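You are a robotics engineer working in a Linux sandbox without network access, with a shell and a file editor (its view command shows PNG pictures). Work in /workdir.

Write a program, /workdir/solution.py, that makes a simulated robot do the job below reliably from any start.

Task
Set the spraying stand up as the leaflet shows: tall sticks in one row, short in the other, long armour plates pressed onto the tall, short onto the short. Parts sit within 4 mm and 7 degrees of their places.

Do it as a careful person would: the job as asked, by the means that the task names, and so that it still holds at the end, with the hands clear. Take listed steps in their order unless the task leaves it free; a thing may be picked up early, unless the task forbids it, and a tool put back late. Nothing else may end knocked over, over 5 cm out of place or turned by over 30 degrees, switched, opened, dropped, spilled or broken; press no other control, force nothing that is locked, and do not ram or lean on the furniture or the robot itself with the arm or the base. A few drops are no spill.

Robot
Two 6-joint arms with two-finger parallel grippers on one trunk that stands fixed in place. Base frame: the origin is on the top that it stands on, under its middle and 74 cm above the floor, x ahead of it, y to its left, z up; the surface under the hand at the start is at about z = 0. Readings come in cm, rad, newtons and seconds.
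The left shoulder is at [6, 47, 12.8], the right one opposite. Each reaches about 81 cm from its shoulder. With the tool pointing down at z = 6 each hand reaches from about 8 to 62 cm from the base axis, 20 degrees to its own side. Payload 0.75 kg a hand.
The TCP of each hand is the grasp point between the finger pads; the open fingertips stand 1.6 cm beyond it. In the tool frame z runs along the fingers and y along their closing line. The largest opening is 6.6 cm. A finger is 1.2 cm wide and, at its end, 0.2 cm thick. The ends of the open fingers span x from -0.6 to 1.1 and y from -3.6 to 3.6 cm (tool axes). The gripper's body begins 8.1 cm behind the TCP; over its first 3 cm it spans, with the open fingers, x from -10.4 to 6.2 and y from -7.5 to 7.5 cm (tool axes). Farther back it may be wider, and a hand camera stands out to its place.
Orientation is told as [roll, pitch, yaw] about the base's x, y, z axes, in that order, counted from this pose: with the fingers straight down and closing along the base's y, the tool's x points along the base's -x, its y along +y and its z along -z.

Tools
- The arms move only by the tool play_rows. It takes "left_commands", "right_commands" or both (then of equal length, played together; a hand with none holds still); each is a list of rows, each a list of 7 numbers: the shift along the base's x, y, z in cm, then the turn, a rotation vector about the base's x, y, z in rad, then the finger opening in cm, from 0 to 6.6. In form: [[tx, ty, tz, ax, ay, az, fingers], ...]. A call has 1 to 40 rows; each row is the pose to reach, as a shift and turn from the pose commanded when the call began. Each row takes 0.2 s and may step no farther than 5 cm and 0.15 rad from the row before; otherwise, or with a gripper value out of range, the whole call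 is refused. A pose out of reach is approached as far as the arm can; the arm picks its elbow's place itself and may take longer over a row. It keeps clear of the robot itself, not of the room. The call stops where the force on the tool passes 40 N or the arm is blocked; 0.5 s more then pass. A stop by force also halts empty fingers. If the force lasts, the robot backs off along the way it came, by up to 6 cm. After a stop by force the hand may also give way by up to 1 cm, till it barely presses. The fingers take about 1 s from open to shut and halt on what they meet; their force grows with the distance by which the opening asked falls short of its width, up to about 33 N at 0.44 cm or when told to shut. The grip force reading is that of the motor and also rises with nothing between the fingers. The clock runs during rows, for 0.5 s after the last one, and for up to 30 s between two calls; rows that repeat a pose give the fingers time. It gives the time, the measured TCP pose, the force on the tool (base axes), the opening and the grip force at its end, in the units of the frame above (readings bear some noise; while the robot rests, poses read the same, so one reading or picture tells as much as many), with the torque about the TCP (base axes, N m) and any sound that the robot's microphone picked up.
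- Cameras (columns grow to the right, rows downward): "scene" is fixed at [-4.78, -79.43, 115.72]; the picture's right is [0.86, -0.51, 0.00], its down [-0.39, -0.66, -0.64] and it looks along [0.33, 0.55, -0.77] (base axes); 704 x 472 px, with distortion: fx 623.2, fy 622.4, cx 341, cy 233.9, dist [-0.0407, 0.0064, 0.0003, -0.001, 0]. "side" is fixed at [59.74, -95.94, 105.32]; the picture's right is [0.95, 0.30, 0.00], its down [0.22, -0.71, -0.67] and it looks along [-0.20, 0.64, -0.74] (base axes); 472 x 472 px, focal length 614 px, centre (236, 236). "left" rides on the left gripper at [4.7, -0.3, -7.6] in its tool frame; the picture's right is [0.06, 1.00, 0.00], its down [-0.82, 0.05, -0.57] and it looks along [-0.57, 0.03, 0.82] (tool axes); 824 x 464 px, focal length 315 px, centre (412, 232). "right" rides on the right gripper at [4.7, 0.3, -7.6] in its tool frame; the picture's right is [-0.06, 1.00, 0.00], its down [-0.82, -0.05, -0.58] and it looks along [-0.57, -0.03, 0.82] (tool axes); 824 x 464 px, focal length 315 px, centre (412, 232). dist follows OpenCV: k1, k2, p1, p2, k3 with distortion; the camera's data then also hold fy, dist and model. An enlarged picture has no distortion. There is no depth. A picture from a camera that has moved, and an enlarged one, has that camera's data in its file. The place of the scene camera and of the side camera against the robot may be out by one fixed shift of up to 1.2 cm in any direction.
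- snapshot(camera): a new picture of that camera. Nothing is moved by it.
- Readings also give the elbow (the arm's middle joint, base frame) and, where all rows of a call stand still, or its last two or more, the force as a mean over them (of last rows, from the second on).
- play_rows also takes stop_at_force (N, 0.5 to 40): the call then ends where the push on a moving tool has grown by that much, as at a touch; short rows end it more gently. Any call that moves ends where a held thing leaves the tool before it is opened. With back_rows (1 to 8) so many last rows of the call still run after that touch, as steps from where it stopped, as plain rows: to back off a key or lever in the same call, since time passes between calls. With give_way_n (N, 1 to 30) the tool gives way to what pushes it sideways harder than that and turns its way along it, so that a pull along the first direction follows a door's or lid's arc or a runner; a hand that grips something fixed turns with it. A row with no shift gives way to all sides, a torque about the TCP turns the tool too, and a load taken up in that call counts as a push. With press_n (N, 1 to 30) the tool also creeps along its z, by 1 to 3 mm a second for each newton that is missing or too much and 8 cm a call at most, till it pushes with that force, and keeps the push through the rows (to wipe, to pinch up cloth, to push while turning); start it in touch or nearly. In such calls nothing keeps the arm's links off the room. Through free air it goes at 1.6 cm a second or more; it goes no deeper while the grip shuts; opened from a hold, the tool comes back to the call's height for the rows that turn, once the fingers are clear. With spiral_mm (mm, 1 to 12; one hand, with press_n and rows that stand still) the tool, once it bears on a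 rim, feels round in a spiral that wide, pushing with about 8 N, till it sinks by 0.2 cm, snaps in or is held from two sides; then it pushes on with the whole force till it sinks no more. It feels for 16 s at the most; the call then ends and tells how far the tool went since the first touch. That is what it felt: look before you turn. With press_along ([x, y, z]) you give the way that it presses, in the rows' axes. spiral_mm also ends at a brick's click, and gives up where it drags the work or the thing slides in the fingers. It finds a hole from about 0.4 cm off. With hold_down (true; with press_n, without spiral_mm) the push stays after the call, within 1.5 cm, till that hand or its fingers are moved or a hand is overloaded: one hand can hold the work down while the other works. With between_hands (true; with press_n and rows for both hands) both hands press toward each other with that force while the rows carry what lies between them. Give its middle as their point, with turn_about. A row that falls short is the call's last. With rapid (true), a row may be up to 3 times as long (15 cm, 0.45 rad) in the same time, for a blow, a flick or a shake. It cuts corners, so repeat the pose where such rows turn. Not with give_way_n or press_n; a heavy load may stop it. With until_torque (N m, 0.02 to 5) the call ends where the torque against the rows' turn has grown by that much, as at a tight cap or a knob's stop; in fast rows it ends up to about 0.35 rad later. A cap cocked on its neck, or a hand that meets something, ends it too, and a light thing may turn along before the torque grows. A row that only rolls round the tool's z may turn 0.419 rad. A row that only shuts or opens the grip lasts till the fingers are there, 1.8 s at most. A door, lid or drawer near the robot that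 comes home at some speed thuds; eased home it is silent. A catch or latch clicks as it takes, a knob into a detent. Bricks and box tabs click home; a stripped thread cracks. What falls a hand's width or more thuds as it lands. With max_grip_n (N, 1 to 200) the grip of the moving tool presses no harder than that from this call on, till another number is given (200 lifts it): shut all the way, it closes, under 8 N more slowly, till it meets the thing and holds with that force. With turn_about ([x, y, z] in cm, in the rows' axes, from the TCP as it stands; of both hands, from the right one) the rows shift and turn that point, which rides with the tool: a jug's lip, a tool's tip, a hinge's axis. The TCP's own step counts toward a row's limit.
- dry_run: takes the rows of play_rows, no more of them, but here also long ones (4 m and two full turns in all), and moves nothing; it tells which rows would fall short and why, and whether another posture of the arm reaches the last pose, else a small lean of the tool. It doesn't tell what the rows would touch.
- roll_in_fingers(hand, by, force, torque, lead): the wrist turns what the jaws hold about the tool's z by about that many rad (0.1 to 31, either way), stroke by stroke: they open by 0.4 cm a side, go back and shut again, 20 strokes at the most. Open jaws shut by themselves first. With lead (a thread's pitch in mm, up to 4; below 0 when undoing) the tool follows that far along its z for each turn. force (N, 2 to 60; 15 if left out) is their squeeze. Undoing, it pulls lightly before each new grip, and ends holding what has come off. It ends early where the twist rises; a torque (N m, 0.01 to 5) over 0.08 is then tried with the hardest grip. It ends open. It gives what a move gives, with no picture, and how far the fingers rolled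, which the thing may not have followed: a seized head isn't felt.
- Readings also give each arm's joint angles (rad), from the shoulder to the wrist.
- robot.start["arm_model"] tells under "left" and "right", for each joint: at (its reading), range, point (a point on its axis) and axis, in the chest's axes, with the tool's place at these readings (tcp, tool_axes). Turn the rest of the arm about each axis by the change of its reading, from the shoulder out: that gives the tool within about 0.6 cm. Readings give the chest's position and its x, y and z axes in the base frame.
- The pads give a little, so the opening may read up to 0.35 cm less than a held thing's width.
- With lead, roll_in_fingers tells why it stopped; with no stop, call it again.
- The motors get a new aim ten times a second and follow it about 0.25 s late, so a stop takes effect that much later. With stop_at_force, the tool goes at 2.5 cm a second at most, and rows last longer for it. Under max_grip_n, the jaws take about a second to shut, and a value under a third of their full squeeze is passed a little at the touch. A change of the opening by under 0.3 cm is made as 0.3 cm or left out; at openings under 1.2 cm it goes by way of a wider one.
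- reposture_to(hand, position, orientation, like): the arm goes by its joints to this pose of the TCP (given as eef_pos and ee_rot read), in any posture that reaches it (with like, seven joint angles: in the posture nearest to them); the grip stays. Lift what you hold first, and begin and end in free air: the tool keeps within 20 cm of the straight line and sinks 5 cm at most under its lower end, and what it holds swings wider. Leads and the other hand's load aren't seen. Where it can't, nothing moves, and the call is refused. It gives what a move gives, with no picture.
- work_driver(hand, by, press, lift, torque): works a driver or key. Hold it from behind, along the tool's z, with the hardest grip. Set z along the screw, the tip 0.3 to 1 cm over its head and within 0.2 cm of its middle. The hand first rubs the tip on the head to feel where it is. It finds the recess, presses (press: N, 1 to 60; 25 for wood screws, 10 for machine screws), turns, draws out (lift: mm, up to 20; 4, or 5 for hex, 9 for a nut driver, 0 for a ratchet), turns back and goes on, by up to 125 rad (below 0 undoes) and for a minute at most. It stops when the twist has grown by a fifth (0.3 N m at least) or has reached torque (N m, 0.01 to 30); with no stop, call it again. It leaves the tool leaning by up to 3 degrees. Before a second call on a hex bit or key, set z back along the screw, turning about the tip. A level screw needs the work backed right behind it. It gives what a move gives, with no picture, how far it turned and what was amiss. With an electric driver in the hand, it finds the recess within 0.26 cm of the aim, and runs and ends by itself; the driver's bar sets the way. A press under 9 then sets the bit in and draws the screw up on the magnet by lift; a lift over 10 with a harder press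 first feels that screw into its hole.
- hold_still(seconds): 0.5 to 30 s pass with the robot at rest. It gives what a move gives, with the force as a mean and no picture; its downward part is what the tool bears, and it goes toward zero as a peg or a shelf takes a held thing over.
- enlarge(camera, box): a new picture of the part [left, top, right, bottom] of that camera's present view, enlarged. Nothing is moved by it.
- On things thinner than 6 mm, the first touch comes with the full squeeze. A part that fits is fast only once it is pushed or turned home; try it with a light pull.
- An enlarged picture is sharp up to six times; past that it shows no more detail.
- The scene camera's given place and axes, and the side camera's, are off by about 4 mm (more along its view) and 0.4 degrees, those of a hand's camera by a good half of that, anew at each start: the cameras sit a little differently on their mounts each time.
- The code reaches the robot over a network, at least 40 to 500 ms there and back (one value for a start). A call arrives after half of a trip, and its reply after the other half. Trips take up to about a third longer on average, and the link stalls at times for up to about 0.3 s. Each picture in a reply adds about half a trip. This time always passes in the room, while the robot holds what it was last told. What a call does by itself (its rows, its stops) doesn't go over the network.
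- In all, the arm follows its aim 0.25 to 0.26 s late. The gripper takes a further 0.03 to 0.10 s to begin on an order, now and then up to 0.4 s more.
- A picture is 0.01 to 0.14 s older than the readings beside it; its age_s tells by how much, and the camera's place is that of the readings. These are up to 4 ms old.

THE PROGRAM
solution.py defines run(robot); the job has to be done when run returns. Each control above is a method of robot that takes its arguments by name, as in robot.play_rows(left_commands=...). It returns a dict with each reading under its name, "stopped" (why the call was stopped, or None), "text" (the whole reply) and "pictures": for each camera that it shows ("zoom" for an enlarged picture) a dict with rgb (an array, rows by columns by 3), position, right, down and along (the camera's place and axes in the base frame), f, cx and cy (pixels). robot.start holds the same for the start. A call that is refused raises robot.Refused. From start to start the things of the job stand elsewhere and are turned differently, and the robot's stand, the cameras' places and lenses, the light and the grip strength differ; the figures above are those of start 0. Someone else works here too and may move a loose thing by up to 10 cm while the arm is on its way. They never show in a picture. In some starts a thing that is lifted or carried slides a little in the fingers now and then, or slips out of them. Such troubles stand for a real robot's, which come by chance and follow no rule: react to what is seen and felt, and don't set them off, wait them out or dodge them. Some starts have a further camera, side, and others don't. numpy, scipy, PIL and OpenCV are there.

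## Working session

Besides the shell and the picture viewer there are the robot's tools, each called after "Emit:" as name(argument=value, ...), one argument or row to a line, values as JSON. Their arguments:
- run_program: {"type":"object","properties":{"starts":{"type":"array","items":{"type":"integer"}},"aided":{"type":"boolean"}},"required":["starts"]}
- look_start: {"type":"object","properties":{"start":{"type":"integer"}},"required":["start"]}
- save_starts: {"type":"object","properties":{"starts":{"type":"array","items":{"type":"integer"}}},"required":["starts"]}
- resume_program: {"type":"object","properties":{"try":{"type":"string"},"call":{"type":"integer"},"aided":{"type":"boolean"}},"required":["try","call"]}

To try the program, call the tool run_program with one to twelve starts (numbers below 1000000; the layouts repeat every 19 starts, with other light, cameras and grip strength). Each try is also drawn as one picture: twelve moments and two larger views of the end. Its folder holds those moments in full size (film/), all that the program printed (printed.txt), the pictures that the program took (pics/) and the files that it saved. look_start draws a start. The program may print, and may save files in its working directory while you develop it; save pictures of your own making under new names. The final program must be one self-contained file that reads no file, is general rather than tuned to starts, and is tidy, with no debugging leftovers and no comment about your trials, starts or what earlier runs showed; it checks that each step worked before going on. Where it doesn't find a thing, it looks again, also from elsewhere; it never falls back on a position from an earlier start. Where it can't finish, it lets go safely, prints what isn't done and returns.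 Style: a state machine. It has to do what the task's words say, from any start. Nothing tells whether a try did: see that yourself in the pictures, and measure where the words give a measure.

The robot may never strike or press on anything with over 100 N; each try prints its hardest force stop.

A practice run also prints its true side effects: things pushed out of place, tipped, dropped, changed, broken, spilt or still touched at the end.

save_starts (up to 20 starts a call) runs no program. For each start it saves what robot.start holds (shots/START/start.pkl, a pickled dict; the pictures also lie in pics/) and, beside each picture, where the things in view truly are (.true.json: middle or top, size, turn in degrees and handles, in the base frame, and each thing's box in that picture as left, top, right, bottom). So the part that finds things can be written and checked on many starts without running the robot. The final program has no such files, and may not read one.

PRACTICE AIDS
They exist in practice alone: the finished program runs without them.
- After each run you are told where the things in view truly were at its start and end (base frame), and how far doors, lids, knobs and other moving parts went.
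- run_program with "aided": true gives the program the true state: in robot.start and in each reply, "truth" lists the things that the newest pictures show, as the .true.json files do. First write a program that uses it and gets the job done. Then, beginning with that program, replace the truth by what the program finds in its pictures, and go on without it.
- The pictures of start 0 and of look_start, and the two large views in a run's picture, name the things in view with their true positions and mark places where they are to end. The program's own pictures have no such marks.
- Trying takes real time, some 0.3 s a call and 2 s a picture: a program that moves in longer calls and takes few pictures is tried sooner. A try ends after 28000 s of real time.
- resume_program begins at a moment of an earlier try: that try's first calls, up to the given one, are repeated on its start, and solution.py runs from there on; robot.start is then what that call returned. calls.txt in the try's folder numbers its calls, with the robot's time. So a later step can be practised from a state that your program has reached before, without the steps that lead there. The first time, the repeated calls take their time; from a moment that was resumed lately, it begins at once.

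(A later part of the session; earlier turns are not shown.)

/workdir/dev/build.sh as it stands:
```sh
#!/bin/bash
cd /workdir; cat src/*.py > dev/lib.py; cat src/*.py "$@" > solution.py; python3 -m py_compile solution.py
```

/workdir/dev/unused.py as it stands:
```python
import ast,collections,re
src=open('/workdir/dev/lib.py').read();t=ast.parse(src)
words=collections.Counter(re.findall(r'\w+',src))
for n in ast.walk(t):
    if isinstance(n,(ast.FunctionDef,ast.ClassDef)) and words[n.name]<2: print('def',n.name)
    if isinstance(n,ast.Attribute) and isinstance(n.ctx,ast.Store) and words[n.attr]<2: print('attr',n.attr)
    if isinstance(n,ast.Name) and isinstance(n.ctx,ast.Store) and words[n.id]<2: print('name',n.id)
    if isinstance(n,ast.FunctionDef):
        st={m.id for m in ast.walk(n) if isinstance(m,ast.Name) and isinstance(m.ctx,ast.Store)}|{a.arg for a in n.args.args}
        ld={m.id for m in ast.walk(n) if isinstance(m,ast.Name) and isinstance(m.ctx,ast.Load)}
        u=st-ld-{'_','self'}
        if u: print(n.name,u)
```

```bash
cd /workdir; cat src/70_plan.py src/80_hold.py
```

```text
# ----------------------------------------------------------------- planning

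BACK_OFF, LIFT = 5.0, 3.2
MARGINS, MARGIN_COSTS = (0.75, 0.4, 0.25), (0.0, 0.5, 2.0)


def corridor(tools):
    """Round each grasp: the poses that the open hand passes, then those of the laden one."""
    return np.array([tools, backed(tools, BACK_OFF / 2), backed(tools, BACK_OFF),
                     shifted(tools, LIFT / 2 * EZ), shifted(tools, LIFT * EZ)])


class Room:
    """The free space round one arm."""

    def __init__(self, world, arm, without=None):
        self.arm = arm
        grounds = world.grounds()
        table, (mat, half) = grounds[:2]
        self.floor = Solids([table, (mat, np.add(half, (0.25, 0.25, 0)))])
        self.things = Solids(grounds[2:] + world.fixtures() + world.part_boxes(without))
        self.parts, self.guards = Solids(world.part_boxes(without)), Solids(world.guards())

    def gaps(self, q, balls):
        """For each posture, how far these balls of the hand keep from the floor and from all else."""
        tools, joints = self.arm.bones(q)
        elbow, wrist = joints[..., 1:2, :], joints[..., 2:, :]
        centres, as_read = (balls[:, :3] @ T[..., :3, :3].swapaxes(-1, -2) + T[..., None, :3, 3]
                            for T in (tools, self.arm.kin.forward(q)))
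        forearm = wrist + np.array([[0.2], [0.4], [0.6]]) * (elbow - wrist)
        jutting = (balls[:, 3] > 1) & (np.hypot(balls[:, 0], balls[:, 1]) > 4)
        own = np.linalg.norm(centres[..., jutting, None, :] - forearm[..., None, :, :], axis=-1).min(-1)
        own = np.minimum((own - balls[jutting, 3] - 2.5).min(-1),
                         (self.guards.distance(as_read) - balls[:, 3]).min(-1) + 0.7)
        others = np.minimum((self.things.distance(centres) - balls[:, 3]).min(-1),
                            self.things.distance(forearm).min(-1) - 3.5)
        return (self.floor.distance(centres) - balls[:, 3]).min(-1), np.minimum(others, own)

    def strain(self, tools, widths):
        """What it costs the arm to take these grasps, as if nothing stood in the way; inf where it can't."""
        tilt = np.arccos(np.clip(-tools[..., 2, 2], -1, 1))
        use = tilt < 63 * DEG
        cost = np.full(use.shape, np.inf)
        if use.any():
            tips = np.vstack([finger_corners(0, side, FINGER[:1]) for side in (-1, 1)])
            spread = np.broadcast_to(widths, use.shape)[use, None, None] / 2 + MARGINS[1]
            tips = tips + spread * np.outer(np.repeat([-1, 1], 4), EY)
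            tips = tips @ tools[use][:, :3, :3].swapaxes(1, 2) + tools[use][:, None, :3, 3]
            use[use] = self.floor.distance(tips).min(-1) > 0.06
        if use.any():
            q = self.arm.joints_for(corridor(tools[use])[::2])
            comfort = self.arm.kin.comfort(q).min(0)
            total = (1.5 * ramp(comfort, 0.35, 0.0) ** 2 + 0.15 * np.abs(q[0, :, 3]) + 0.1 * np.abs(q[0, :, 5])
                     + 2.5 * ramp(tilt[use], 22 * DEG, 63 * DEG) ** 2)
            cost[use] = np.where(comfort > 0.03, total, np.inf)
        return cost

    def crowding(self, tools, width):
        """What the things near the hand add to the cost of these grasps, and how far to open for each."""
        def gap(q, opening):
            floor, others = self.gaps(q, hand_balls(opening))
            return np.minimum(np.where(floor > 0.03, 8 * floor, -1), others).min(0)

        q = self.arm.joints_for(corridor(tools))
        openings = np.minimum(width + 2 * np.array(MARGINS), WIDE_OPEN)
        gaps = np.minimum([gap(q[:3], opening) for opening in openings], gap(q[3:], width))
        costs = 2.5 * ramp(gaps, 1.4, 0.2) ** 2 + 24 * ramp(gaps, 0.25, -0.35) + np.c_[list(MARGIN_COSTS)]
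        costs[~(gaps > -0.35)] = np.inf
        return costs.min(0), openings[costs.argmin(0)]

    def obscurity(self, tools, point):
        """From 0 to 1, how nearly other parts hide this point from the hand's camera while both come down."""
        line = point + np.linspace(0.25, 0.9, 12)[:, None, None] * ((tools @ self.arm.eye)[:, :3, 3] - point)
        return ramp(self.parts.distance(np.vstack([line + lift * EZ for lift in (0.8, 2.0)])).min(0), 0.6, 0.1)

    def opening_for(self, tool, width):
        """How far to open for this one grasp; None if it can't be taken."""
        if np.isfinite(self.strain(tool[None], width)[0]):
            costs, openings = self.crowding(tool[None], width)
            if np.isfinite(costs[0]):
                return openings[0]
        return None

    def _leeway(self, waypoints, balls):
        """By how much a path keeps the distance that is asked of it, and its least distance."""
        pieces = [np.linspace(a, b, int(np.abs(b - a).max() / 0.03) + 2) for a, b in zip(waypoints, waypoints[1:])]
        q = np.vstack(pieces)
        floor, others = self.gaps(q, balls)
        gaps = np.minimum(floor, others)
        way = 8 * np.r_[0, np.cumsum(np.abs(np.diff(q, axis=0)).max(1))]
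        asked = np.minimum(np.minimum(gaps[0] + way, gaps[-1] + way[-1] - way) - 0.25, 2.0)
        return (gaps - asked).min(), gaps.min() - min(gaps[0], gaps[-1], 0.8)

    def _detours(self, start, goal):
        """Joint waypoints between two postures: the plainest first, then some at random."""
        kin, random = self.arm.kin, np.random.default_rng(0)
        up = np.eye(6)[1] * kin.signs[1]
        lifts = sorted(itertools.product((0, 0.12, 0.25, 0.45), repeat=2), key=sum)
        drawn_in = kin.inverse(pose(kin.shoulder + (30, 0, 14), tool_rotation(0, 15 * DEG)))
        ends = [np.r_[q[0], drawn_in[1:5], q[5]] for q in (start, goal)]
        yield from ([start + a * up, goal + b * up] for a, b in lifts)
        yield from ([start + a * up, *ends, goal + b * up] for a, b in lifts)
        for _ in range(300):
            shares = np.sort(random.uniform(-0.3, 1.3, (2, 6)).clip(0, 1), 0)
            vias = start + shares * (goal - start) + random.normal(0, 0.15, (2, 6)) + random.uniform(0, 0.4) * up
            if kin.comfort(vias).min() > 0.03:
                yield [start + random.uniform(0, 0.15) * up, *vias, goal + random.uniform(0, 0.15) * up]

    def path(self, goal, balls):
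        """Joint waypoints from where the arm is to the posture goal, or None."""
        start, best = self.arm.q, (-np.inf, None)
        if self.arm.kin.comfort(goal) < 0:
            return None
        for count, detour in enumerate(self._detours(start, goal)):
            waypoints = [start, *detour, goal]
            leeway, least = self._leeway(waypoints, balls)
            if least > -0.3 and leeway > best[0]:
                best = leeway, [b for a, b in zip(waypoints, waypoints[1:]) if np.any(a != b)] or [goal]
            if best[0] >= -0.01 * max(count - 30, 0):
                break
        return best[1]


class Reach:
    """What it costs each arm to hold a part with each grasp in one place; crowding is added when asked for."""
    UNCHECKED = 0.1

    def __init__(self, rooms, kind, place, grasps, settling=(0,)):
        self.rooms, self.place, self.grasps = rooms, place, grasps
        self.base = apply(place.T, kind.hull[:, 2].min() * EZ)
        poses, extras = [], []
        for roll in settling:
            tipped = place.T @ pose(rotation=rot(EX * roll))
            rise = (np.abs(tipped[2, :3]) - np.abs(place.T[2, :3])) @ kind.half
            poses += list(shifted(tipped, rise * EZ) @ kind.SYMMETRIES)
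            extras += [0.8 * (roll != 0)] * len(kind.SYMMETRIES)
        self.poses = np.array(poses)
        self.tools = self.poses[:, None] @ grasps.tools
        self.costs = np.array([room.strain(self.tools, grasps.widths) for room in rooms]) + np.c_[extras]
        if place.in_hole or place.mount:
            self.costs[..., ~grasps.firm] = np.inf
        self.best = self.costs.min(1) + self.UNCHECKED
        self.choices = {}

    def shun(self, part, failed_grasps):
        """Makes a part dearer by its failures, and most of all the grasps like those that failed."""
        self.costs += 1.5 * part.failures
        for arm, tool in failed_grasps:
            cosines = (np.einsum("...ij,ij->...", self.tools[..., :3, :3], tool[:3, :3]) - 1) / 2
            index = [room.arm for room in self.rooms].index(arm)
            near = ramp(np.linalg.norm(self.tools[..., :3, 3] - tool[:3, 3], axis=-1), 4.0, 2.0)
            self.costs[index] += 4 * near * ramp(np.arccos(cosines.clip(-1, 1)), 40 * DEG, 5 * DEG)
        self.best = self.costs.min(1) + self.UNCHECKED

    def check(self, arm, grasp):
        """Works out the true cost; tells whether it was known before."""
        if (arm, grasp) in self.choices:
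            return True
        costs = self.costs[arm, :, grasp]
        order = np.argsort(costs)[:max(1, min(12, np.isfinite(costs).sum()))]
        self.best[arm, grasp], self.choices[arm, grasp] = np.inf, None
        if np.isfinite(costs[order[0]]):
            crowding, openings = self.rooms[arm].crowding(self.tools[order, grasp], self.grasps.widths[grasp])
            if self.place.in_hole or self.place.mount:
                crowding += 1.5 * self.rooms[arm].obscurity(self.tools[order, grasp], self.base)
            k = np.argmin(costs[order] + crowding)
            self.best[arm, grasp] = costs[order[k]] + crowding[k]
            self.choices[arm, grasp] = self.poses[order[k]], openings[k]
        return False


@dataclass
class Leg:
    """One transfer of a part: by which arm and grasp (the tool in the part's axes), and where to."""
    cost: float
    arm: Arm
    part: Part
    grasp: np.ndarray
    width: float
    opening: float
    place: Place


class Planner:
    """Finds the cheapest way for parts of one kind to their places, by way of resting places if need be."""
    LEG_COST = 2.0

    def __init__(self, world, kind, parts):
        self.world, self.kind, self.arms = world, kind, world.arms
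        self.rooms = [Room(world, arm) for arm in self.arms]
        self.sources = []
        for part in parts:
            rooms = [Room(world, arm, part) for arm in self.arms]
            self.sources.append(Reach(rooms, kind, Place(part.T, part=part), kind.grasps))
            self.sources[-1].shun(part, world.failed_grasps)
        self.stages = None

    def _stage(self):
        places = self.world.resting_places(self.kind)
        self.stages = [(Reach(self.rooms, self.kind, place, self.kind.grasps, self.kind.SETTLING),
                        Reach(self.rooms, self.kind, place, self.kind.grasps)) for place in places]

    def _cheapest(self, goals, stages):
        """The cheapest chain of (reach, arm, grasp) by the costs as they are known so far, and its cost."""
        takes, puts = self.sources + [take for _, take in stages], goals + [put for put, _ in stages]
        take = np.array([reach.best for reach in takes]) + self.kind.grasps.costs + self.LEG_COST
        put = np.array([reach.best for reach in puts])
        to_go = np.r_[np.zeros(len(goals)), np.full(len(stages), np.inf)]
        for _ in range(4):
            held = put + to_go[:, None, None]
            totals = (take + held.min(0)).reshape(len(takes), -1)
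            to_go[len(goals):] = totals[len(self.sources):].min(1)
        index = totals[:len(self.sources)].min(1).argmin()
        cost, chain = totals[index].min(), []
        while np.isfinite(cost):
            arm, grasp = np.unravel_index(totals[index].argmin(), put.shape[1:])
            target = held[:, arm, grasp].argmin()
            chain += [(takes[index], arm, grasp), (puts[target], arm, grasp)]
            if target < len(goals):
                break
            index = target - len(goals) + len(self.sources)
        return cost, chain

    def _settled(self, goals, stages):
        while True:
            cost, chain = self._cheapest(goals, stages)
            if all([reach.check(arm, grasp) for reach, arm, grasp in chain]):
                return cost, chain

    def route(self, places, direct=False):
        """The first leg of the cheapest way to any of these places, or None."""
        if not self.sources or not places:
            return None
        goals = [Reach(self.rooms, self.kind, place, self.kind.grasps) for place in places]
        cost, chain = self._settled(goals, [])
        if cost > 2 * self.LEG_COST + 1 and not direct:
            if self.stages is None:
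                self._stage()
            cost, chain = self._settled(goals, [stage for stage in self.stages
                                                if all(np.linalg.norm(stage[0].place.T[:2, 3] - place.T[:2, 3]) > 1
                                                       for place in places if place.mount)])
        if not chain:
            return None
        (source, arm, grasp), (target, _, _) = chain[:2]
        taken, opening = source.choices[arm, grasp]
        part, grasps = source.place.part, self.kind.grasps
        return Leg(cost, self.arms[arm], part, inv(part.T) @ taken @ grasps.tools[grasp],
                   grasps.widths[grasp], opening, target.place)


def find_handle(world, part, place):
    """A leg that takes hold of a part as if it were in this place, or None."""
    grasps = part.kind.grasps
    reach = Reach([Room(world, arm, part) for arm in world.arms], part.kind, place, grasps)
    reach.shun(part, world.failed_grasps)
    while True:
        arm, grasp = np.unravel_index(np.argmin(reach.best + grasps.costs), reach.best.shape)
        if np.isinf(reach.best[arm, grasp]):
            return None
        if reach.check(arm, grasp):
            taken, opening = reach.choices[arm, grasp]
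            return Leg(reach.best[arm, grasp], world.arms[arm], part, inv(place.T) @ taken @ grasps.tools[grasp],
                       grasps.widths[grasp], opening, place)


def strokes(world, part, heading, behind, length):
    """Ways for the shut fingers to start so far behind a part's middle and push it: cost, arm, first and last pose."""
    random, count = np.random.default_rng(0), 1500
    tilts = random.normal(0, 20 * DEG, (count, 3)) * [1, 1, 0]
    turns = rot(tilts) @ rot(np.outer(random.uniform(-np.pi, np.pi, count), EZ)) @ tool_rotation(0)
    asides, ups = random.uniform(-0.45, 0.45, count), random.uniform(-0.2, 0.45, count)
    tips = part.centre - behind * heading + np.outer(asides, np.cross(EZ, heading)) + np.outer(ups, EZ)
    starts = np.array([pose(tip - R @ TIPS, R) for tip, R in zip(tips, turns)])
    ends = shifted(starts, length * heading)
    passed = np.array([shifted(starts, way * heading) for way in np.linspace(0, length, 5)]
                      + [backed(T, BACK_OFF * share) for T in (starts, ends) for share in (0.5, 1.0)])
    for arm in world.arms:
        q = arm.joints_for(passed)
        use = np.flatnonzero(arm.kin.comfort(q).min(0) > 0.05)
        if len(use):
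            floor, others = Room(world, arm, part).gaps(q[:, use], hand_balls(0))
            gaps = np.minimum(np.where(floor > 0, 0.5 + 5 * floor, -1), others).min(0)
            costs = 3 * ramp(gaps, 1.2, -0.3) ** 2 + np.linalg.norm(tilts[use], axis=1) + 2 * ramp(ups[use], 0, 0.45)
            yield from ((cost, arm, starts[k], ends[k]) for cost, gap, k in zip(costs, gaps, use) if gap > -0.3)


def find_shove(world, part):
    """The stroke that best brings a lying stick to where it can be taken, or at least away from the stand; or None."""
    kind, axis, options = part.kind, unit(part.T[:3, 2] * [1, 1, 0]), []
    things = Solids(world.grounds()[2:] + world.part_boxes(part))
    from_stand = part.centre - world.calibration.stand[:3, 3]
    pushes = [(axis, kind.half[2], 7.0), (axis, kind.half[2], 3.5), (np.cross(EZ, axis), kind.RADIUS, 1.1)]
    for (line, half, length), way in itertools.product(pushes, (-1, 1)):
        heading = way * line
        swept = apply(part.T, kind.balls[:, :3]) + np.linspace(0, length, 8)[:, None, None] * heading
        if things.distance(swept).min() < 0.1:
            continue
        within_reach = find_handle(world, part, Place(shifted(part.T, length * heading))) is not None
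        gain = np.linalg.norm(from_stand + length * heading) - np.linalg.norm(from_stand)
        if within_reach or (gain > 0 and line is axis):
            options += [((not within_reach) * (4 - 0.4 * gain) + cost, stroke)
                        for cost, *stroke in strokes(world, part, heading, half + 0.9, length + 0.55)]
    return min(options, key=lambda option: option[0])[1] if options else None


def find_drops(world, hold):
    """Tool poses, the best first, that bring a part down on a free spot of the mat, however it is held."""
    turns = np.array([pose(rotation=tool_rotation(yaw * DEG, lean * DEG))
                      for yaw in range(0, 360, 30) for lean in range(-50, 51, 10)])
    balls = hold.balls()
    lowest = (turns[:, 2, :3] @ balls[:, :3].T - balls[:, 3]).min(1)
    middles = turns[:, :3, :3] @ hold.T[:3, 3]
    room, drops = Room(world, hold.arm), []
    for spot in world.free_spots(hold.kind):
        tools = shifted(turns, np.c_[spot[:2] - middles[:, :2], MAT_TOP + 0.15 - lowest])
        costs = room.strain(tools, hold.width) + 3 * (middles[:, 2] - lowest)
        usable = np.flatnonzero(np.isfinite(costs))
        if len(usable):
            costs[usable] += room.crowding(tools[usable], hold.width)[0]
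            drops += [(costs[k], tools[k]) for k in np.argsort(costs)[:3] if np.isfinite(costs[k])]
    return [tool for _, tool in sorted(drops, key=lambda drop: drop[0])]


def find_vantage(world, points, weights, at_work, random):
    """The arm and the tool pose from which most of these weighted points show, or None."""
    count, solids, best = 400, world.solids(), (0.0, None)
    targets = points[random.choice(len(points), count, p=weights / weights.sum())]
    tools = np.array([pose(target, tool_rotation(random.uniform(-np.pi, np.pi), random.uniform(-15, 40) * DEG))
                      for target in targets])
    for arm in world.arms:
        camera = arm.camera_in_tool()
        aims = apply(camera, np.outer(random.uniform(16, 25, count), unit((0, -0.3, 1))))
        poses = shifted(tools, -np.einsum("nij,nj->ni", tools[:, :3, :3], aims))
        q = arm.joints_for(poses)
        use = arm.kin.comfort(q) > 0.1
        poses, q, cameras = poses[use], q[use], poses[use] @ camera
        x, y, z = np.moveaxis((points - cameras[:, None, :3, 3]) @ cameras[:, :3, :3], -1, 0)
        clear_of_fingers = (y < -0.15 * z) | (np.abs(x) < 0.28 * z)
        worth = weights * (np.abs(x) < 1.15 * z) * (np.abs(y) < 0.65 * z) * clear_of_fingers
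        worth *= ramp(z, 55, 20) * steepness(cameras[:, None, :3, 3], points) ** 2
        worth *= (1 + 0.3 * (arm is at_work)) / (1 + 0.08 * np.abs(q - arm.q).max(-1, keepdims=True))
        ranking = np.argsort(-worth.sum(1))[:40]
        if len(ranking):
            roomy = np.minimum(*Room(world, arm).gaps(q[ranking], hand_balls(WIDE_OPEN))) > 1.8
            for k in ranking[roomy][:12]:
                eye = cameras[k, :3, 3]
                score = np.sum(worth[k] * (solids.hit(eye, points - eye) > 0.95))
                best = max(best, (score, (arm, poses[k])), key=lambda entry: entry[0])
    return best[1]


# ------------------------------------------------------- a part in the fingers

class Hold:
    """A part between the fingers; T is its pose in the tool's axes."""
    PADS = pose((0.15, 0, 0.9))

    def __init__(self, arm, part, width):
        self.arm, self.part, self.kind, self.width = arm, part, part.kind, width
        self.T = inv(arm.tool) @ part.T
        self.T[1, 3] = 0.0
        if isinstance(self.kind, Stick):
            axis = unit(self.T[:3, 2] * [1, 0, 1])
            self.T[:3, :3] = np.c_[np.cross(EY, axis), EY, axis]
            self.pinch = apply(self.T, apply(inv(self.T), self.PADS[:3, 3]) * EZ)
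        self.taken = self.T
        self.attempts, self.snaps = 0, arm.snaps

    @property
    def snapped(self):
        """Whether the part has been heard to click home."""
        return self.arm.snaps > self.snaps

    @property
    def lost(self):
        return self.arm.opening < 0.6

    @property
    def square(self):
        """Whether the opening is what the part's width lets expect."""
        return abs(self.arm.opening + 0.12 - self.width) < 0.14

    @property
    def firm(self):
        """Whether the part is held so that it can be mounted."""
        return isinstance(self.kind, Stick) or (abs(self.T[1, 1]) > np.cos(7 * DEG) and self.T[2, 2] < -0.5
                                                and abs(apply(inv(self.T), self.PADS[:3, 3])[0]) < 1.0)

    @property
    def foot(self):
        """The middle of the part's underside, in the tool's axes."""
        return apply(self.T, -self.kind.half * EZ)

    def balls(self):
        own = np.c_[apply(self.T, self.kind.balls[:, :3]), self.kind.balls[:, 3]]
        return np.vstack([hand_balls(self.width), own])

    def _fit_stick(self, view):
        """A stick slides along itself and swings about the pads: its coloured run tells how far."""
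        kind = self.kind
        across, _, along = apply(inv(self.T), self.pinch)
        start, pinch = view.tool @ self.T @ pose(across * EX), along * EZ
        fit = fit_pose(kind, start, [view], start @ pose(pinch), (1e-3, 0.25, 1e-3, 3 * DEG, 1e-3, 1e-3), (0.3, 0.15))
        if not view.shows(apply(fit.T, kind.low * EZ)):
            return fit
        pivot = fit.T @ pose(pinch)
        turns, slides = (grid.ravel() for grid in np.meshgrid(np.arange(-40, 40.1, 1) * DEG, np.arange(-3, 3, 0.1)))
        depths = np.array([-0.4, -0.2, -0.1, 0.1, 0.2, 0.4, 0.8, 1.5])
        front = np.sign(apply(inv(pivot), view.eye)[0]) * 0.4
        probes = np.array([(front, y, z) for y in (-0.45, 0.45) for z in np.r_[kind.low + depths, kind.high - depths]])
        points = apply(pivot, (probes - pinch + slides[:, None, None] * EZ) @ rot(np.outer(turns, EY)).swapaxes(1, 2))
        wrong = np.where(view.shows(points), np.abs(view.colour_at(kind.colour, points) - np.tile(depths > 0, 4)), 0.15)
        k = np.argmin(wrong.sum(1) + 0.6 * np.abs(slides) + 3 * np.abs(turns))
        frame = pivot @ pose(rotation=rot(EY * turns[k]))
        sigma = (0.2, 0.25, 0.5, 3 * DEG, 10 * DEG, 1e-3)
        return fit_pose(kind, frame @ pose(slides[k] * EZ - pinch), [view], frame, sigma, (0.25, 0.12, 0.12))

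    def _fit_plate(self, view):
        pads = view.tool @ self.PADS
        askew = 1.5 * DEG if self.square else 15 * DEG
        sigma = (0.25, 0.1 if self.square else 0.25, 0.25, askew, 8 * DEG, askew)

        def fitted(step):
            start = nudged(pads, np.array(step, float)) @ inv(self.PADS) @ self.taken
            return fit_pose(self.kind, start, [view], pads, sigma, (0.4, 0.2, 0.1))

        fit = fitted([0] * 6)
        if fit.found < 0.9:
            steps = [(x, 0, z, 0, turn * DEG, 0) for x in (-0.7, 0, 0.7) for z in (-0.7, 0, 0.7)
                     for turn in (-25, 0, 25)]
            other = max(map(fitted, steps), key=lambda fit: fit.found * fit.seen)
            if other.found * other.seen > fit.found * fit.seen + 0.15:
                fit, self.taken = other, inv(view.tool) @ other.T
        return fit

    def measure(self, view, world):
        """Fits the part's pose in the fingers anew, and hides it in the view; tells whether it showed."""
        whole = copy.copy(view)
        whole.masks = dict(view.masks, free=np.pad(~view.blank()[2:-2, 2:-2], 2))
        sight = world.sight(whole, apply(view.tool, self.T[:3, 3]), self.kind.half.max() + 4) or whole
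        fit = self._fit_stick(sight) if isinstance(self.kind, Stick) else self._fit_plate(sight)
        stick_stays = isinstance(self.kind, Stick) and is_near(view.tool @ self.T, fit.T, 0.15, 2 * DEG)
        shown = fit.found > (0.25 if stick_stays else 0.5)
        if shown:
            self.T = inv(view.tool) @ fit.T
        box = apply(view.tool @ self.T, CORNERS * (self.kind.half + 0.3))
        view.masks["free"] = view.masks["free"] & ~view.silhouette(box)
        return shown
```

```bash
cd /workdir; sed -n 1,280p src/90_job.py
```

```text
# -------------------------------------------------------- the state machine

class State(enum.Enum):
    ORIENT = "calibrate the arms and find the fixtures"
    CHOOSE = "decide which part goes where next"
    SEARCH = "look for parts that are not accounted for"
    SHOVE = "push a lying stick to where the hand has room"
    APPROACH = "hover over the part and measure it"
    GRIP = "close the fingers on the part"
    CARRY = "bring the part over its place"
    ALIGN = "line the part up just above its place"
    INSERT = "put a stick into its hole"
    PRESS = "press a plate onto its stick"
    SET_DOWN = "lay a part on the mat"
    LAY_ASIDE = "get rid of a part that is held badly"
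    RELEASE = "let go and draw back"
    CHECK = "see that the part is where it was put"
    THUMB = "press a stiff plate home with the shut fingers"
    TURN = "turn a mounted plate into line"
    INSPECT = "look over the whole stand"
    RECOVER = "get clear after a step went wrong"
    FINISH = "park the arms and report"


class Job:
    # Tool poses for the first looks, for the left arm: offset from the mat's middle, yaw and lean in degrees.
    SURVEY = [((0, 37, 25), -90, -10), ((-8, 25, 22), 0, -15), ((-10, 20, 20), -180, -5),
              ((4, 17, 20), -70, 5), ((-6, 22, 17), -45, 20), ((6, 32, 20), 40, 0)]
    MAX_TROUBLES, MAX_SEARCHES, MAX_INSPECTIONS, MAX_STATES = 40, 14, 16, 1200
    MAX_FAILURES = 5
    MAX_TOUCH_UPS = {State.THUMB: 3, State.TURN: 12}
    MAX_SHOVES = 8
    SKEW_TOLERANCE = 3.5 * DEG

    def __init__(self, robot):
        self.robot = robot
        self.random = np.random.default_rng(0)
        self.balance = {name: white_balance(picture["rgb"]) for name, picture in robot.start["pictures"].items()}
        self.world = self.locator = self.arm = None
        self.leg = self.hold = self.place = self.goal = None
        self.twist, self.opening = np.eye(4), WIDE_OPEN
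        self.troubles = self.searches = self.shoves = self.inspections = 0
        self.cleared, self.inspected, self.touch_ups = set(), set(), collections.Counter()

    def run(self):
        state = State.ORIENT
        for _ in range(self.MAX_STATES):
            state = self.step(state)
            if state is State.FINISH or self.troubles > self.MAX_TROUBLES:
                break
        if self.hold:
            self.step(State.LAY_ASIDE)
        self.step(State.FINISH)

    def step(self, state):
        try:
            return getattr(self, state.name.lower())()
        except (Trouble, ValueError, self.robot.Refused) as trouble:
            print(f"Could not {state.value}: {trouble}")
            self.troubles += 1
            return State.FINISH if state is State.ORIENT else State.RECOVER

    # Looking and moving

    def look(self):
        name = self.arm.name
        picture = self.robot.snapshot(camera=name)["pictures"][name]
        if self.balance[name] is None:
            self.balance[name] = white_balance(picture["rgb"])
        view = View(picture, self.balance["scene"] if self.balance[name] is None else self.balance[name])
        view.marks = self.locator.locate(self.arm, view)
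        return view

    def try_travel(self, T, opening=None):
        """Takes the tool to the pose T, if there is a free way; empty fingers open so far."""
        arm = self.arm
        balls = self.hold.balls() if self.hold else hand_balls(max(arm.opening, opening))
        waypoints = Room(self.world, arm).path(arm.joints_for(T), balls)
        if waypoints is not None:
            arm.grip = arm.grip if self.hold else opening
            arm.move(waypoints)
        return waypoints is not None

    def travel(self, T, opening=None):
        if not self.try_travel(T, opening):
            raise Trouble(f"there is no free way for the {self.arm.name} arm")

    def park(self):
        self.travel(pose(self.arm.kin.shoulder + (27, 0, 11), tool_rotation(0, 10 * DEG)), self.arm.grip)

    def use(self, arm):
        """Makes this arm the one at work; the other one waits at its own side."""
        if self.arm not in (None, arm):
            self.park()
        self.arm = arm

    def look_at(self, points, weights):
        vantage = find_vantage(self.world, points, weights, self.arm, self.random)
        if vantage is None:
            raise Trouble("no arm can get a view")
        self.use(vantage[0])
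        self.travel(vantage[1], WIDE_OPEN)
        return self.look()

    def seek_mat(self):
        """Seeks the mat with the fixed cameras and, failing that, with those on the hands and in new pictures."""
        pictures = dict(self.robot.start["pictures"])
        for cameras in 2 * [("scene", "side"), ("left", "right")]:
            names = [name for name in cameras if self.balance.get(name) is not None]
            mat = find_mat([View(pictures[name], self.balance[name]) for name in names]) if names else None
            if mat is not None:
                return mat
            pictures.update({name: self.robot.snapshot(camera=name)["pictures"][name] for name in names})
        raise Trouble("the mat does not show")

    def survey(self, arm, jitter):
        self.use(arm)
        views = []
        for shift, yaw, lean in self.SURVEY:
            position = self.world.mat[:3, 3] + np.multiply(shift, (1, arm.side, 1))
            position[:2] += self.random.uniform(-jitter, jitter, 2)
            self.travel(pose(position, tool_rotation(yaw * arm.side * DEG, lean * DEG)), WIDE_OPEN)
            views.append(self.look())
        return [view for view in views if view.marks]

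    def find_fixtures(self, views):
        """Seeks the stand, the racks and the leaflet in these views; tells whether stand and racks are known now."""
        world = self.world
        if not self.locator.stand_known:
            stand = find_stand(views, world.mat)
            if stand is None:
                return False
            world.calibration.x[:3], self.locator.stand_known = stand, True
        for kind in (TALL_STICK, SHORT_STICK):
            rack = None if kind in world.racks else find_rack(views, world.mat, kind)
            if rack is not None:
                world.add_rack(kind, rack, views)
        world.leaflet = find_leaflet(views, world.mat)
        return len(world.racks) == 2

    def measure_hold(self, strict=True):
        """Looks how the part sits in the fingers; unless strict, it is enough that they feel it."""
        view = self.look()
        if self.hold.lost or (not self.hold.measure(view, self.world) and strict):
            raise Trouble(f"the {self.hold.kind.name} does not show in the fingers")
        return view

    def place_pose(self):
        """The pose in which the held part is to be let go."""
        return (self.world.seat(*self.place.mount) if self.place.mount else self.place.T) @ self.twist

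    def over_place(self, height):
        """The point so far above where the held part's foot is to end."""
        return apply(self.place_pose(), (height - self.hold.kind.half[2]) * EZ)

    def miss(self):
        """How far the held part's foot is beside its place, and how far above it."""
        gap = apply(self.arm.tool, self.hold.foot) - self.over_place(0)
        return np.linalg.norm(gap[:2]), gap[2]

    def bring_over(self, place):
        """Carries the held part over this place, if that is ready for it and in reach."""
        hold, room = self.hold, Room(self.world, self.arm)
        grasps = Grasps([(inv(hold.T), hold.width, 0.0, hold.firm)])
        reach = Reach([room], hold.kind, place, grasps, (0,) if place.mount or place.in_hole else hold.kind.SETTLING)
        reach.check(0, 0)
        if np.isinf(reach.best[0, 0]) or not self.world.is_ready(hold.kind, place):
            return False
        chosen, self.opening = reach.choices[0, 0]
        self.place, self.twist = place, inv(place.T) @ chosen
        return self.try_travel(shifted(chosen @ inv(hold.T), LIFT * EZ))

    def reach_mounted(self, T):
        """Hovers over the mounted plate in question as if it had the pose T; returns the leg that grips it so."""
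        part = self.world.mounted[self.place.mount]
        self.inspected.clear()
        self.leg = leg = find_handle(self.world, part, Place(T, in_hole=True))
        if leg is None:
            raise Trouble(f"the {part.kind.name} is out of reach")
        self.use(leg.arm)
        self.travel(backed(T @ leg.grasp, BACK_OFF), leg.opening)
        self.look()
        return leg

    # Choosing

    def blocked_later(self):
        """A leg that moves a plate from where the growing rows would wall it in, or None."""
        world, later = self.world, copy.copy(self.world)
        stand = Solids([(world.calibration.stand, (*STAND_HALF, STAND_TOP))])
        for part in world.loose:
            kind, earlier = part.kind, list(STEPS)[:list(STEPS).index(part.kind)]
            pending = {place.mount: Part(other, place.T) for other in earlier for place in world.open_places(other)}
            if isinstance(kind, Stick) or not pending or part in self.cleared or stand.distance(part.centre) > 5.9:
                continue
            later.loose = [other for other in world.loose if other.kind not in earlier]
            later.mounted = {**world.mounted, **pending}
            now, then = (Planner(state, kind, [part]).route(state.resting_places(kind), direct=True)
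                         for state in (world, later))
            if now and (then is None or then.cost > now.cost + 1.5) and part.failures < 3:
                return Planner(world, kind, [part]).route(world.resting_places(kind, upright=True)) or now
            self.cleared.add(part)
        return None

    def next_leg(self, kind):
        """The next leg towards the place that is begun or, else, the one that is hardest to fill."""
        world = self.world
        parts = [part for part in world.loose if part.kind is kind and part.failures < self.MAX_FAILURES]
        planner = Planner(world, kind, parts)
        places = [place for place in world.open_places(kind) if world.is_free(kind, place.T)]
        for choice in ([place for place in places if place.mount == self.goal], places):
            routes = [(leg, place) for place in choice for leg in [planner.route([place])] if leg]
            if routes:
                leg, place = max(routes, key=lambda route: route[0].cost)
                self.goal = place.mount
                return leg
        for part in world.loose:
            if not all(world.is_free(kind, place.T, only=part) for place in world.open_places(kind)):
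                return Planner(world, part.kind, [part]).route(world.resting_places(part.kind))
        return None

    def stuck_stick(self):
        """A lying stick that can be pushed along, or None."""
        return next((part for part in self.world.loose if isinstance(part.kind, Stick) and not part.upright
                     and find_shove(self.world, part)), None)

    def touch_up(self):
        """The state that sets right a mounted plate which is not home or not in line, or None."""
        for mount, part in self.world.mounted.items():
            needs = {State.THUMB: not part.home, State.TURN: abs(self.world.skew(mount)) > self.SKEW_TOLERANCE}
            for state, most in self.MAX_TOUCH_UPS.items():
                if isinstance(part.kind, Plate) and needs[state] and self.touch_ups[part, state] < most:
                    self.touch_ups[part, state] += 1
                    self.place = Place(self.world.seat(*mount), mount=mount)
                    return state
        return None

    # States

    def orient(self):
        mat = self.seek_mat()
        calibration = Calibration(("left", "right"), np.r_[mat[:2, 3], 0])
        arms = [Arm(self.robot, name, calibration) for name in ("left", "right")]
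        self.world, self.locator, self.arm = World(calibration, mat, arms), Locator(calibration, mat, arms), arms[1]
        views = {arm: [] for arm in arms}
        for turn, arm in enumerate(3 * arms):
            views[arm] = views[arm][-3:] + self.survey(arm, 3.0 * (turn > 1))
            seen = sum(views.values(), [])
            if min(map(len, views.values())) >= 3 and self.find_fixtures(seen):
                self.world.suspect()
                for view in seen:
                    self.world.scan(view)
                return State.CHOOSE
        raise Trouble("the stand or a rack of sticks does not show")

    def choose(self):
        world, self.leg = self.world, None
        kind = next((kind for kind in STEPS if world.open_places(kind)), None)
        state = self.touch_up()
        if state or kind is None:
            return state or State.INSPECT
        if any(world.missing(kind) > 0 for kind in STEPS) and self.searches < self.MAX_SEARCHES:
            return State.SEARCH
        self.leg = self.blocked_later() or self.next_leg(kind)
        if self.leg:
            return State.APPROACH
        if self.shoves < self.MAX_SHOVES and self.stuck_stick():
            return State.SHOVE
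        self.searches, self.troubles = 0, self.troubles + 5
        world.loose = [part for part in world.loose if part.kind.colour != kind.colour]
        world.suspect()
        raise Trouble(f"no {kind.name} is in sight and in reach")

    def search(self):
        world = self.world
        self.searches += 1
        doubtful = [part.centre + 0.7 * EZ for part in world.loose if isinstance(part.kind, Plate)
                    and part.best_scale < (17 if world.missing(part.kind) < 0 else 12)]
        world.scan(self.look_at(np.vstack([world.cells, *doubtful]), np.r_[world.unseen + 1e-6, [3.0] * len(doubtful)]))
        if all(world.missing(kind) <= 0 for kind in STEPS):
```

```bash
cd /workdir; sed -n 281,530p src/90_job.py
```

```text
            self.searches = 0
        return State.CHOOSE

    def shove(self):
        world, part = self.world, self.stuck_stick()
        self.shoves += 1
        self.inspected.clear()
        arm, start, end = find_shove(world, part)
        self.use(arm)
        self.travel(backed(start, BACK_OFF), 0.0)
        before = part.T
        if not world.study(part, self.look()):
            world.forget(part)
            raise Trouble(f"the {part.kind.name} does not show where it was")
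        if is_near(before, part.T, 0.4, 5 * DEG):
            if arm.settle(start, TIPS) > 0.7:
                raise Trouble(f"the fingers do not get down behind the {part.kind.name}")
            self.searches = 0
            world.forget(part)
            arm.glide(end, speed=1.0)
            arm.glide(backed(arm.tool, BACK_OFF))
            world.scan(self.look())
        return State.CHOOSE

    def approach(self):
        leg, world = self.leg, self.world
        part, kind = leg.part, leg.part.kind
        part.failures += 0.4
        self.inspected.clear()
        self.use(leg.arm)
        for _ in range(3):
            hover = backed(part.T @ leg.grasp, BACK_OFF)
            self.travel(hover, leg.opening)
            view = self.look()
            if not world.study(part, view):
                world.forget(part)
                raise Trouble(f"the {kind.name} does not show where it was")
            world.scan(view)
            leg.opening = Room(world, self.arm, part).opening_for(part.T @ leg.grasp, leg.width)
            if part not in world.loose or part.kind is not kind or leg.opening is None:
                break
            if is_near(hover, backed(part.T @ leg.grasp, BACK_OFF), 1.0, 8 * DEG):
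                return State.GRIP
        return State.CHOOSE

    def grip(self):
        leg, arm, part = self.leg, self.arm, self.leg.part
        part.failures += 0.6
        arm.grip, before = leg.opening, part.T
        arm.glide(backed(part.T @ leg.grasp, 2.2))
        if not self.world.study(part, self.look()) or not is_near(before, part.T, 0.6, 10 * DEG):
            raise Trouble(f"the {part.kind.name} is not where it was")
        if arm.settle(part.T @ leg.grasp, Hold.PADS[:3, 3]) > 0.5:
            raise Trouble(f"the fingers do not get down to the {part.kind.name}")
        hold = Hold(arm, part, leg.width)
        arm.set_grip(0)
        if not leg.width - 0.45 < arm.opening < leg.width + 0.6:
            raise Trouble(f"the fingers closed to {arm.opening} cm on a {part.kind.name}")
        self.hold, self.place, self.twist = hold, leg.place, np.eye(4)
        self.world.loose.remove(part)
        if isinstance(part.kind, Stick) and part.upright:
            arm.creep(hold.pinch, part.centre * [1, 1, 0] + (apply(arm.tool, hold.pinch)[2] + 1.2) * EZ, stride=0.65)
        arm.glide(shifted(arm.tool, (part.centre[2] + LIFT - apply(arm.tool, hold.T[:3, 3])[2]) * EZ), speed=1.0)
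        return State.CARRY

    def carry(self):
        hold, world, goal = self.hold, self.world, self.leg.place
        hold.attempts += 1
        if hold.attempts > 9:
            return State.LAY_ASIDE
        self.measure_hold(strict=False)
        places = [goal] + (world.open_places(hold.kind) if goal.mount else []) if hold.attempts <= 6 else []
        return State.ALIGN if any(map(self.bring_over, places + world.resting_places(hold.kind))) else State.LAY_ASIDE

    def align(self):
        hold, arm, place = self.hold, self.arm, self.place
        before = hold.T
        self.world.scan(self.measure_hold(strict=False))
        if not is_near(before, hold.T, 0.8, 8 * DEG) or not self.world.is_ready(hold.kind, place):
            return State.CARRY
        if not (place.mount or place.in_hole):
            return State.SET_DOWN
        if np.linalg.norm(offset(self.place_pose(), arm.tool @ hold.T)[3:]) > 2 * DEG or self.miss()[0] > 0.5:
            arm.glide(shifted(self.place_pose() @ inv(hold.T), (LIFT - 0.3) * EZ), speed=1.0)
        stick = isinstance(hold.kind, Stick)
        arm.creep(hold.foot, self.over_place(0.4 + (Stick.PEG if stick else Stick.PIN)), stride=0.7)
        for _ in range(3):
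            self.measure_hold()
            if self.miss()[0] < 0.17:
                return State.INSERT if stick else State.PRESS
            arm.trim(hold.foot, self.over_place(0))
        raise Trouble(f"the {hold.kind.name} does not come over its place")

    def insert(self):
        """The stick is led all the way in; it is never let fall into its hole."""
        hold, arm = self.hold, self.arm
        self.world.calibration.loosen_stand()
        arm.creep(hold.foot, self.over_place(Stick.PEG - 0.8))
        self.measure_hold()
        aside, height = self.miss()
        if aside > 0.4 or height > Stick.PEG - 0.35:
            raise Trouble(f"the {hold.kind.name} misses its hole")
        arm.creep(hold.pinch, self.over_place(np.linalg.norm(hold.pinch - hold.foot) - 0.05))
        return State.RELEASE

    def press(self):
        hold, arm = self.hold, self.arm
        self.world.calibration.loosen_stand()
        arm.creep(hold.foot, self.over_place(0))
        if not hold.snapped and self.miss()[1] < 0.8:
            for _ in arm.push(hold.foot, self.over_place(0.25)[2], (6, 9, 12, 15, 18, 20, 22, 24, 26)):
                if hold.snapped or not -0.45 < self.miss()[1] < 0.65:
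                    break
            arm.relax()
        hold.part.home = hold.snapped
        if not hold.snapped:
            self.measure_hold()
            if self.miss()[1] < -0.4:
                self.world.strike_off((hold.kind.stick, self.place.mount[1]))
                raise Trouble(f"the {hold.kind.name} finds no stick under it")
            if not is_near(arm.tool @ hold.T, self.place_pose(), 0.5, 10 * DEG):
                raise Trouble(f"the {hold.kind.name} does not go onto its pin")
        return State.RELEASE

    def set_down(self):
        self.arm.settle(shifted(self.place_pose() @ inv(self.hold.T), 0.08 * EZ), self.hold.T[:3, 3])
        return State.RELEASE

    def lay_aside(self):
        arm, hold = self.arm, self.hold
        tool = next((tool for tool in find_drops(self.world, hold) if self.try_travel(shifted(tool, LIFT * EZ))), None)
        self.look()
        if tool is None:
            below = [shifted(arm.tool, -depth * EZ) for depth in np.arange(0, 30, 0.2)]
            gaps = np.minimum(*Room(self.world, arm).gaps(arm.joints_for(below), hold.balls()))
            tool = below[np.argmin(gaps > 0.2)]
        arm.settle(tool, hold.T[:3, 3])
        arm.set_grip(arm.opening + 1.5)
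        self.hold, self.searches = None, 0
        self.world.suspect(apply(arm.tool, hold.T[:3, 3]))
        arm.glide(backed(arm.tool, BACK_OFF))
        self.world.scan(self.look())
        return State.CHOOSE

    def release(self):
        arm, part, place = self.arm, self.hold.part, self.place
        self.hold = self.leg = None
        part.T, part.sights, part.failures = place.T, [], 0
        if place.mount:
            self.world.mounted[place.mount] = part
        else:
            self.world.loose.append(part)
        arm.set_grip(self.opening)
        arm.glide(backed(arm.tool, BACK_OFF))
        return State.CHECK

    def check(self):
        view = self.look()
        if self.place.mount:
            self.world.verify(self.place.mount, view)
        self.world.scan(view)
        return State.CHOOSE

    def thumb(self):
        leg = self.reach_mounted(self.place.T)
        arm, part, seat, snaps = self.arm, leg.part, self.world.seat(*self.place.mount), self.arm.snaps
        arm.set_grip(0)
        tool, top = seat @ leg.grasp, apply(seat, part.kind.half * EZ)
        tip = min(finger_corners(0, 1, FINGER[:1])[::2], key=lambda corner: apply(tool, corner)[2])
        arm.glide(shifted(tool, top + 1.4 * EZ - apply(tool, tip)), speed=1.0)
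        arm.trim(tip, top)
        arm.creep(tip, top + 0.6 * EZ)
        if np.linalg.norm((apply(arm.tool, tip) - top)[:2]) > 0.35:
            raise Trouble(f"the fingers do not come over the {part.kind.name}")
        try:
            for _ in arm.push(tip, top[2] + 0.2, range(8, 37, 4)):
                if arm.snaps > snaps or apply(arm.tool, tip)[2] < top[2] - 0.6:
                    break
            arm.relax()
        finally:
            part.home = arm.snaps > snaps
        arm.glide(shifted(backed(arm.tool, BACK_OFF - 2), EZ))
        arm.set_grip(WIDE_OPEN)
        return State.CHECK

    def turn(self):
        """Fingers that shut on a plate's sides turn it, with its stick, into line with themselves."""
        mount = self.place.mount
        skew = self.world.skew(mount)
        twist = flat_pose(0, 0, skew - np.clip(skew, -20 * DEG, 20 * DEG))
        leg = self.reach_mounted(self.place.T @ twist)
        arm, aim = self.arm, self.world.seat(*mount) @ twist
        arm.glide(backed(aim @ leg.grasp, 2.2))
        if arm.settle(aim @ leg.grasp, Hold.PADS[:3, 3]) > 0.4:
            raise Trouble(f"the fingers do not get round the {leg.part.kind.name}")
        arm.set_grip(0)
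        arm.set_grip(leg.opening)
        leg.part.T = aim
        arm.glide(backed(arm.tool, BACK_OFF))
        return State.CHECK

    def inspect(self):
        world = self.world
        waiting = [mount for mount in world.mounted if isinstance(mount[0], Plate) and mount not in self.inspected]
        if not waiting or self.inspections >= self.MAX_INSPECTIONS:
            return State.FINISH
        self.inspections += 1
        tops = np.array([world.seat(*mount)[:3, 3] + 0.8 * EZ for mount in waiting])
        view = self.look_at(tops, np.ones(len(tops)))
        self.inspected.update(mount for mount in waiting if world.verify(mount, view))
        return State.CHOOSE

    def recover(self):
        arm, hold = self.arm, self.hold
        if hold and not hold.lost:
            aside, height = self.miss()
            if hold.snapped and self.place.mount and aside < 2 and height < 1:
                hold.part.home = True
                return State.RELEASE
            if aside < 2 and height < LIFT - 0.5:
                arm.creep(hold.foot, apply(arm.tool, hold.foot) + (LIFT - max(height, 0)) * EZ)
            return State.CARRY
        if hold:
            self.hold, self.searches = None, 0
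            self.world.suspect(arm.tool[:3, 3])
        elif self.leg:
            self.world.failed_grasps.append((self.leg.arm, self.leg.part.T @ self.leg.grasp))
        arm.set_grip(max(arm.opening + 1.0, 3.0))
        if np.minimum(*Room(self.world, arm).gaps(arm.q, hand_balls(arm.opening))) < 1.5:
            arm.glide(backed(arm.tool, 4.0))
        self.world.scan(self.look())
        return State.CHOOSE

    def finish(self):
        mounted = self.world.mounted if self.world else {}
        undone = [f"{kind.name} {hole % 4 + 1}" for kind, holes in STEPS.items() for hole in holes
                  if (kind, hole) not in mounted or (isinstance(kind, Plate) and not (
                      mounted[kind, hole].home and abs(self.world.skew((kind, hole))) < 7 * DEG))]
        print("Not done: " + ", ".join(undone) if undone else "The stand is set up.")
        if self.arm:
            self.park()
        return State.FINISH


def run(robot):
    Job(robot).run()
```

```bash
cd /workdir; cp -r src src_038; dev/build.sh; awk 'length>120{print FILENAME": "FNR": "length}' src/*.py; cd dev; python3 unused.py; cd ..; python3 -m pyflakes solution.py 2>&1 | head; wc -l solution.py; ls runs | tail -8
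```

```text
oddness {'T'}
end_on {'eye', 'T'}
def orient
def choose
def shove
def approach
def carry
def align
def set_down
def lay_aside
def release
def thumb
def inspect
def recover
def finish
python3.13: No module named pyflakes
2654 solution.py
036_start7
036_start9
037_start0
037_start1
037_start2
037_start3
037_start5
037_start7
```

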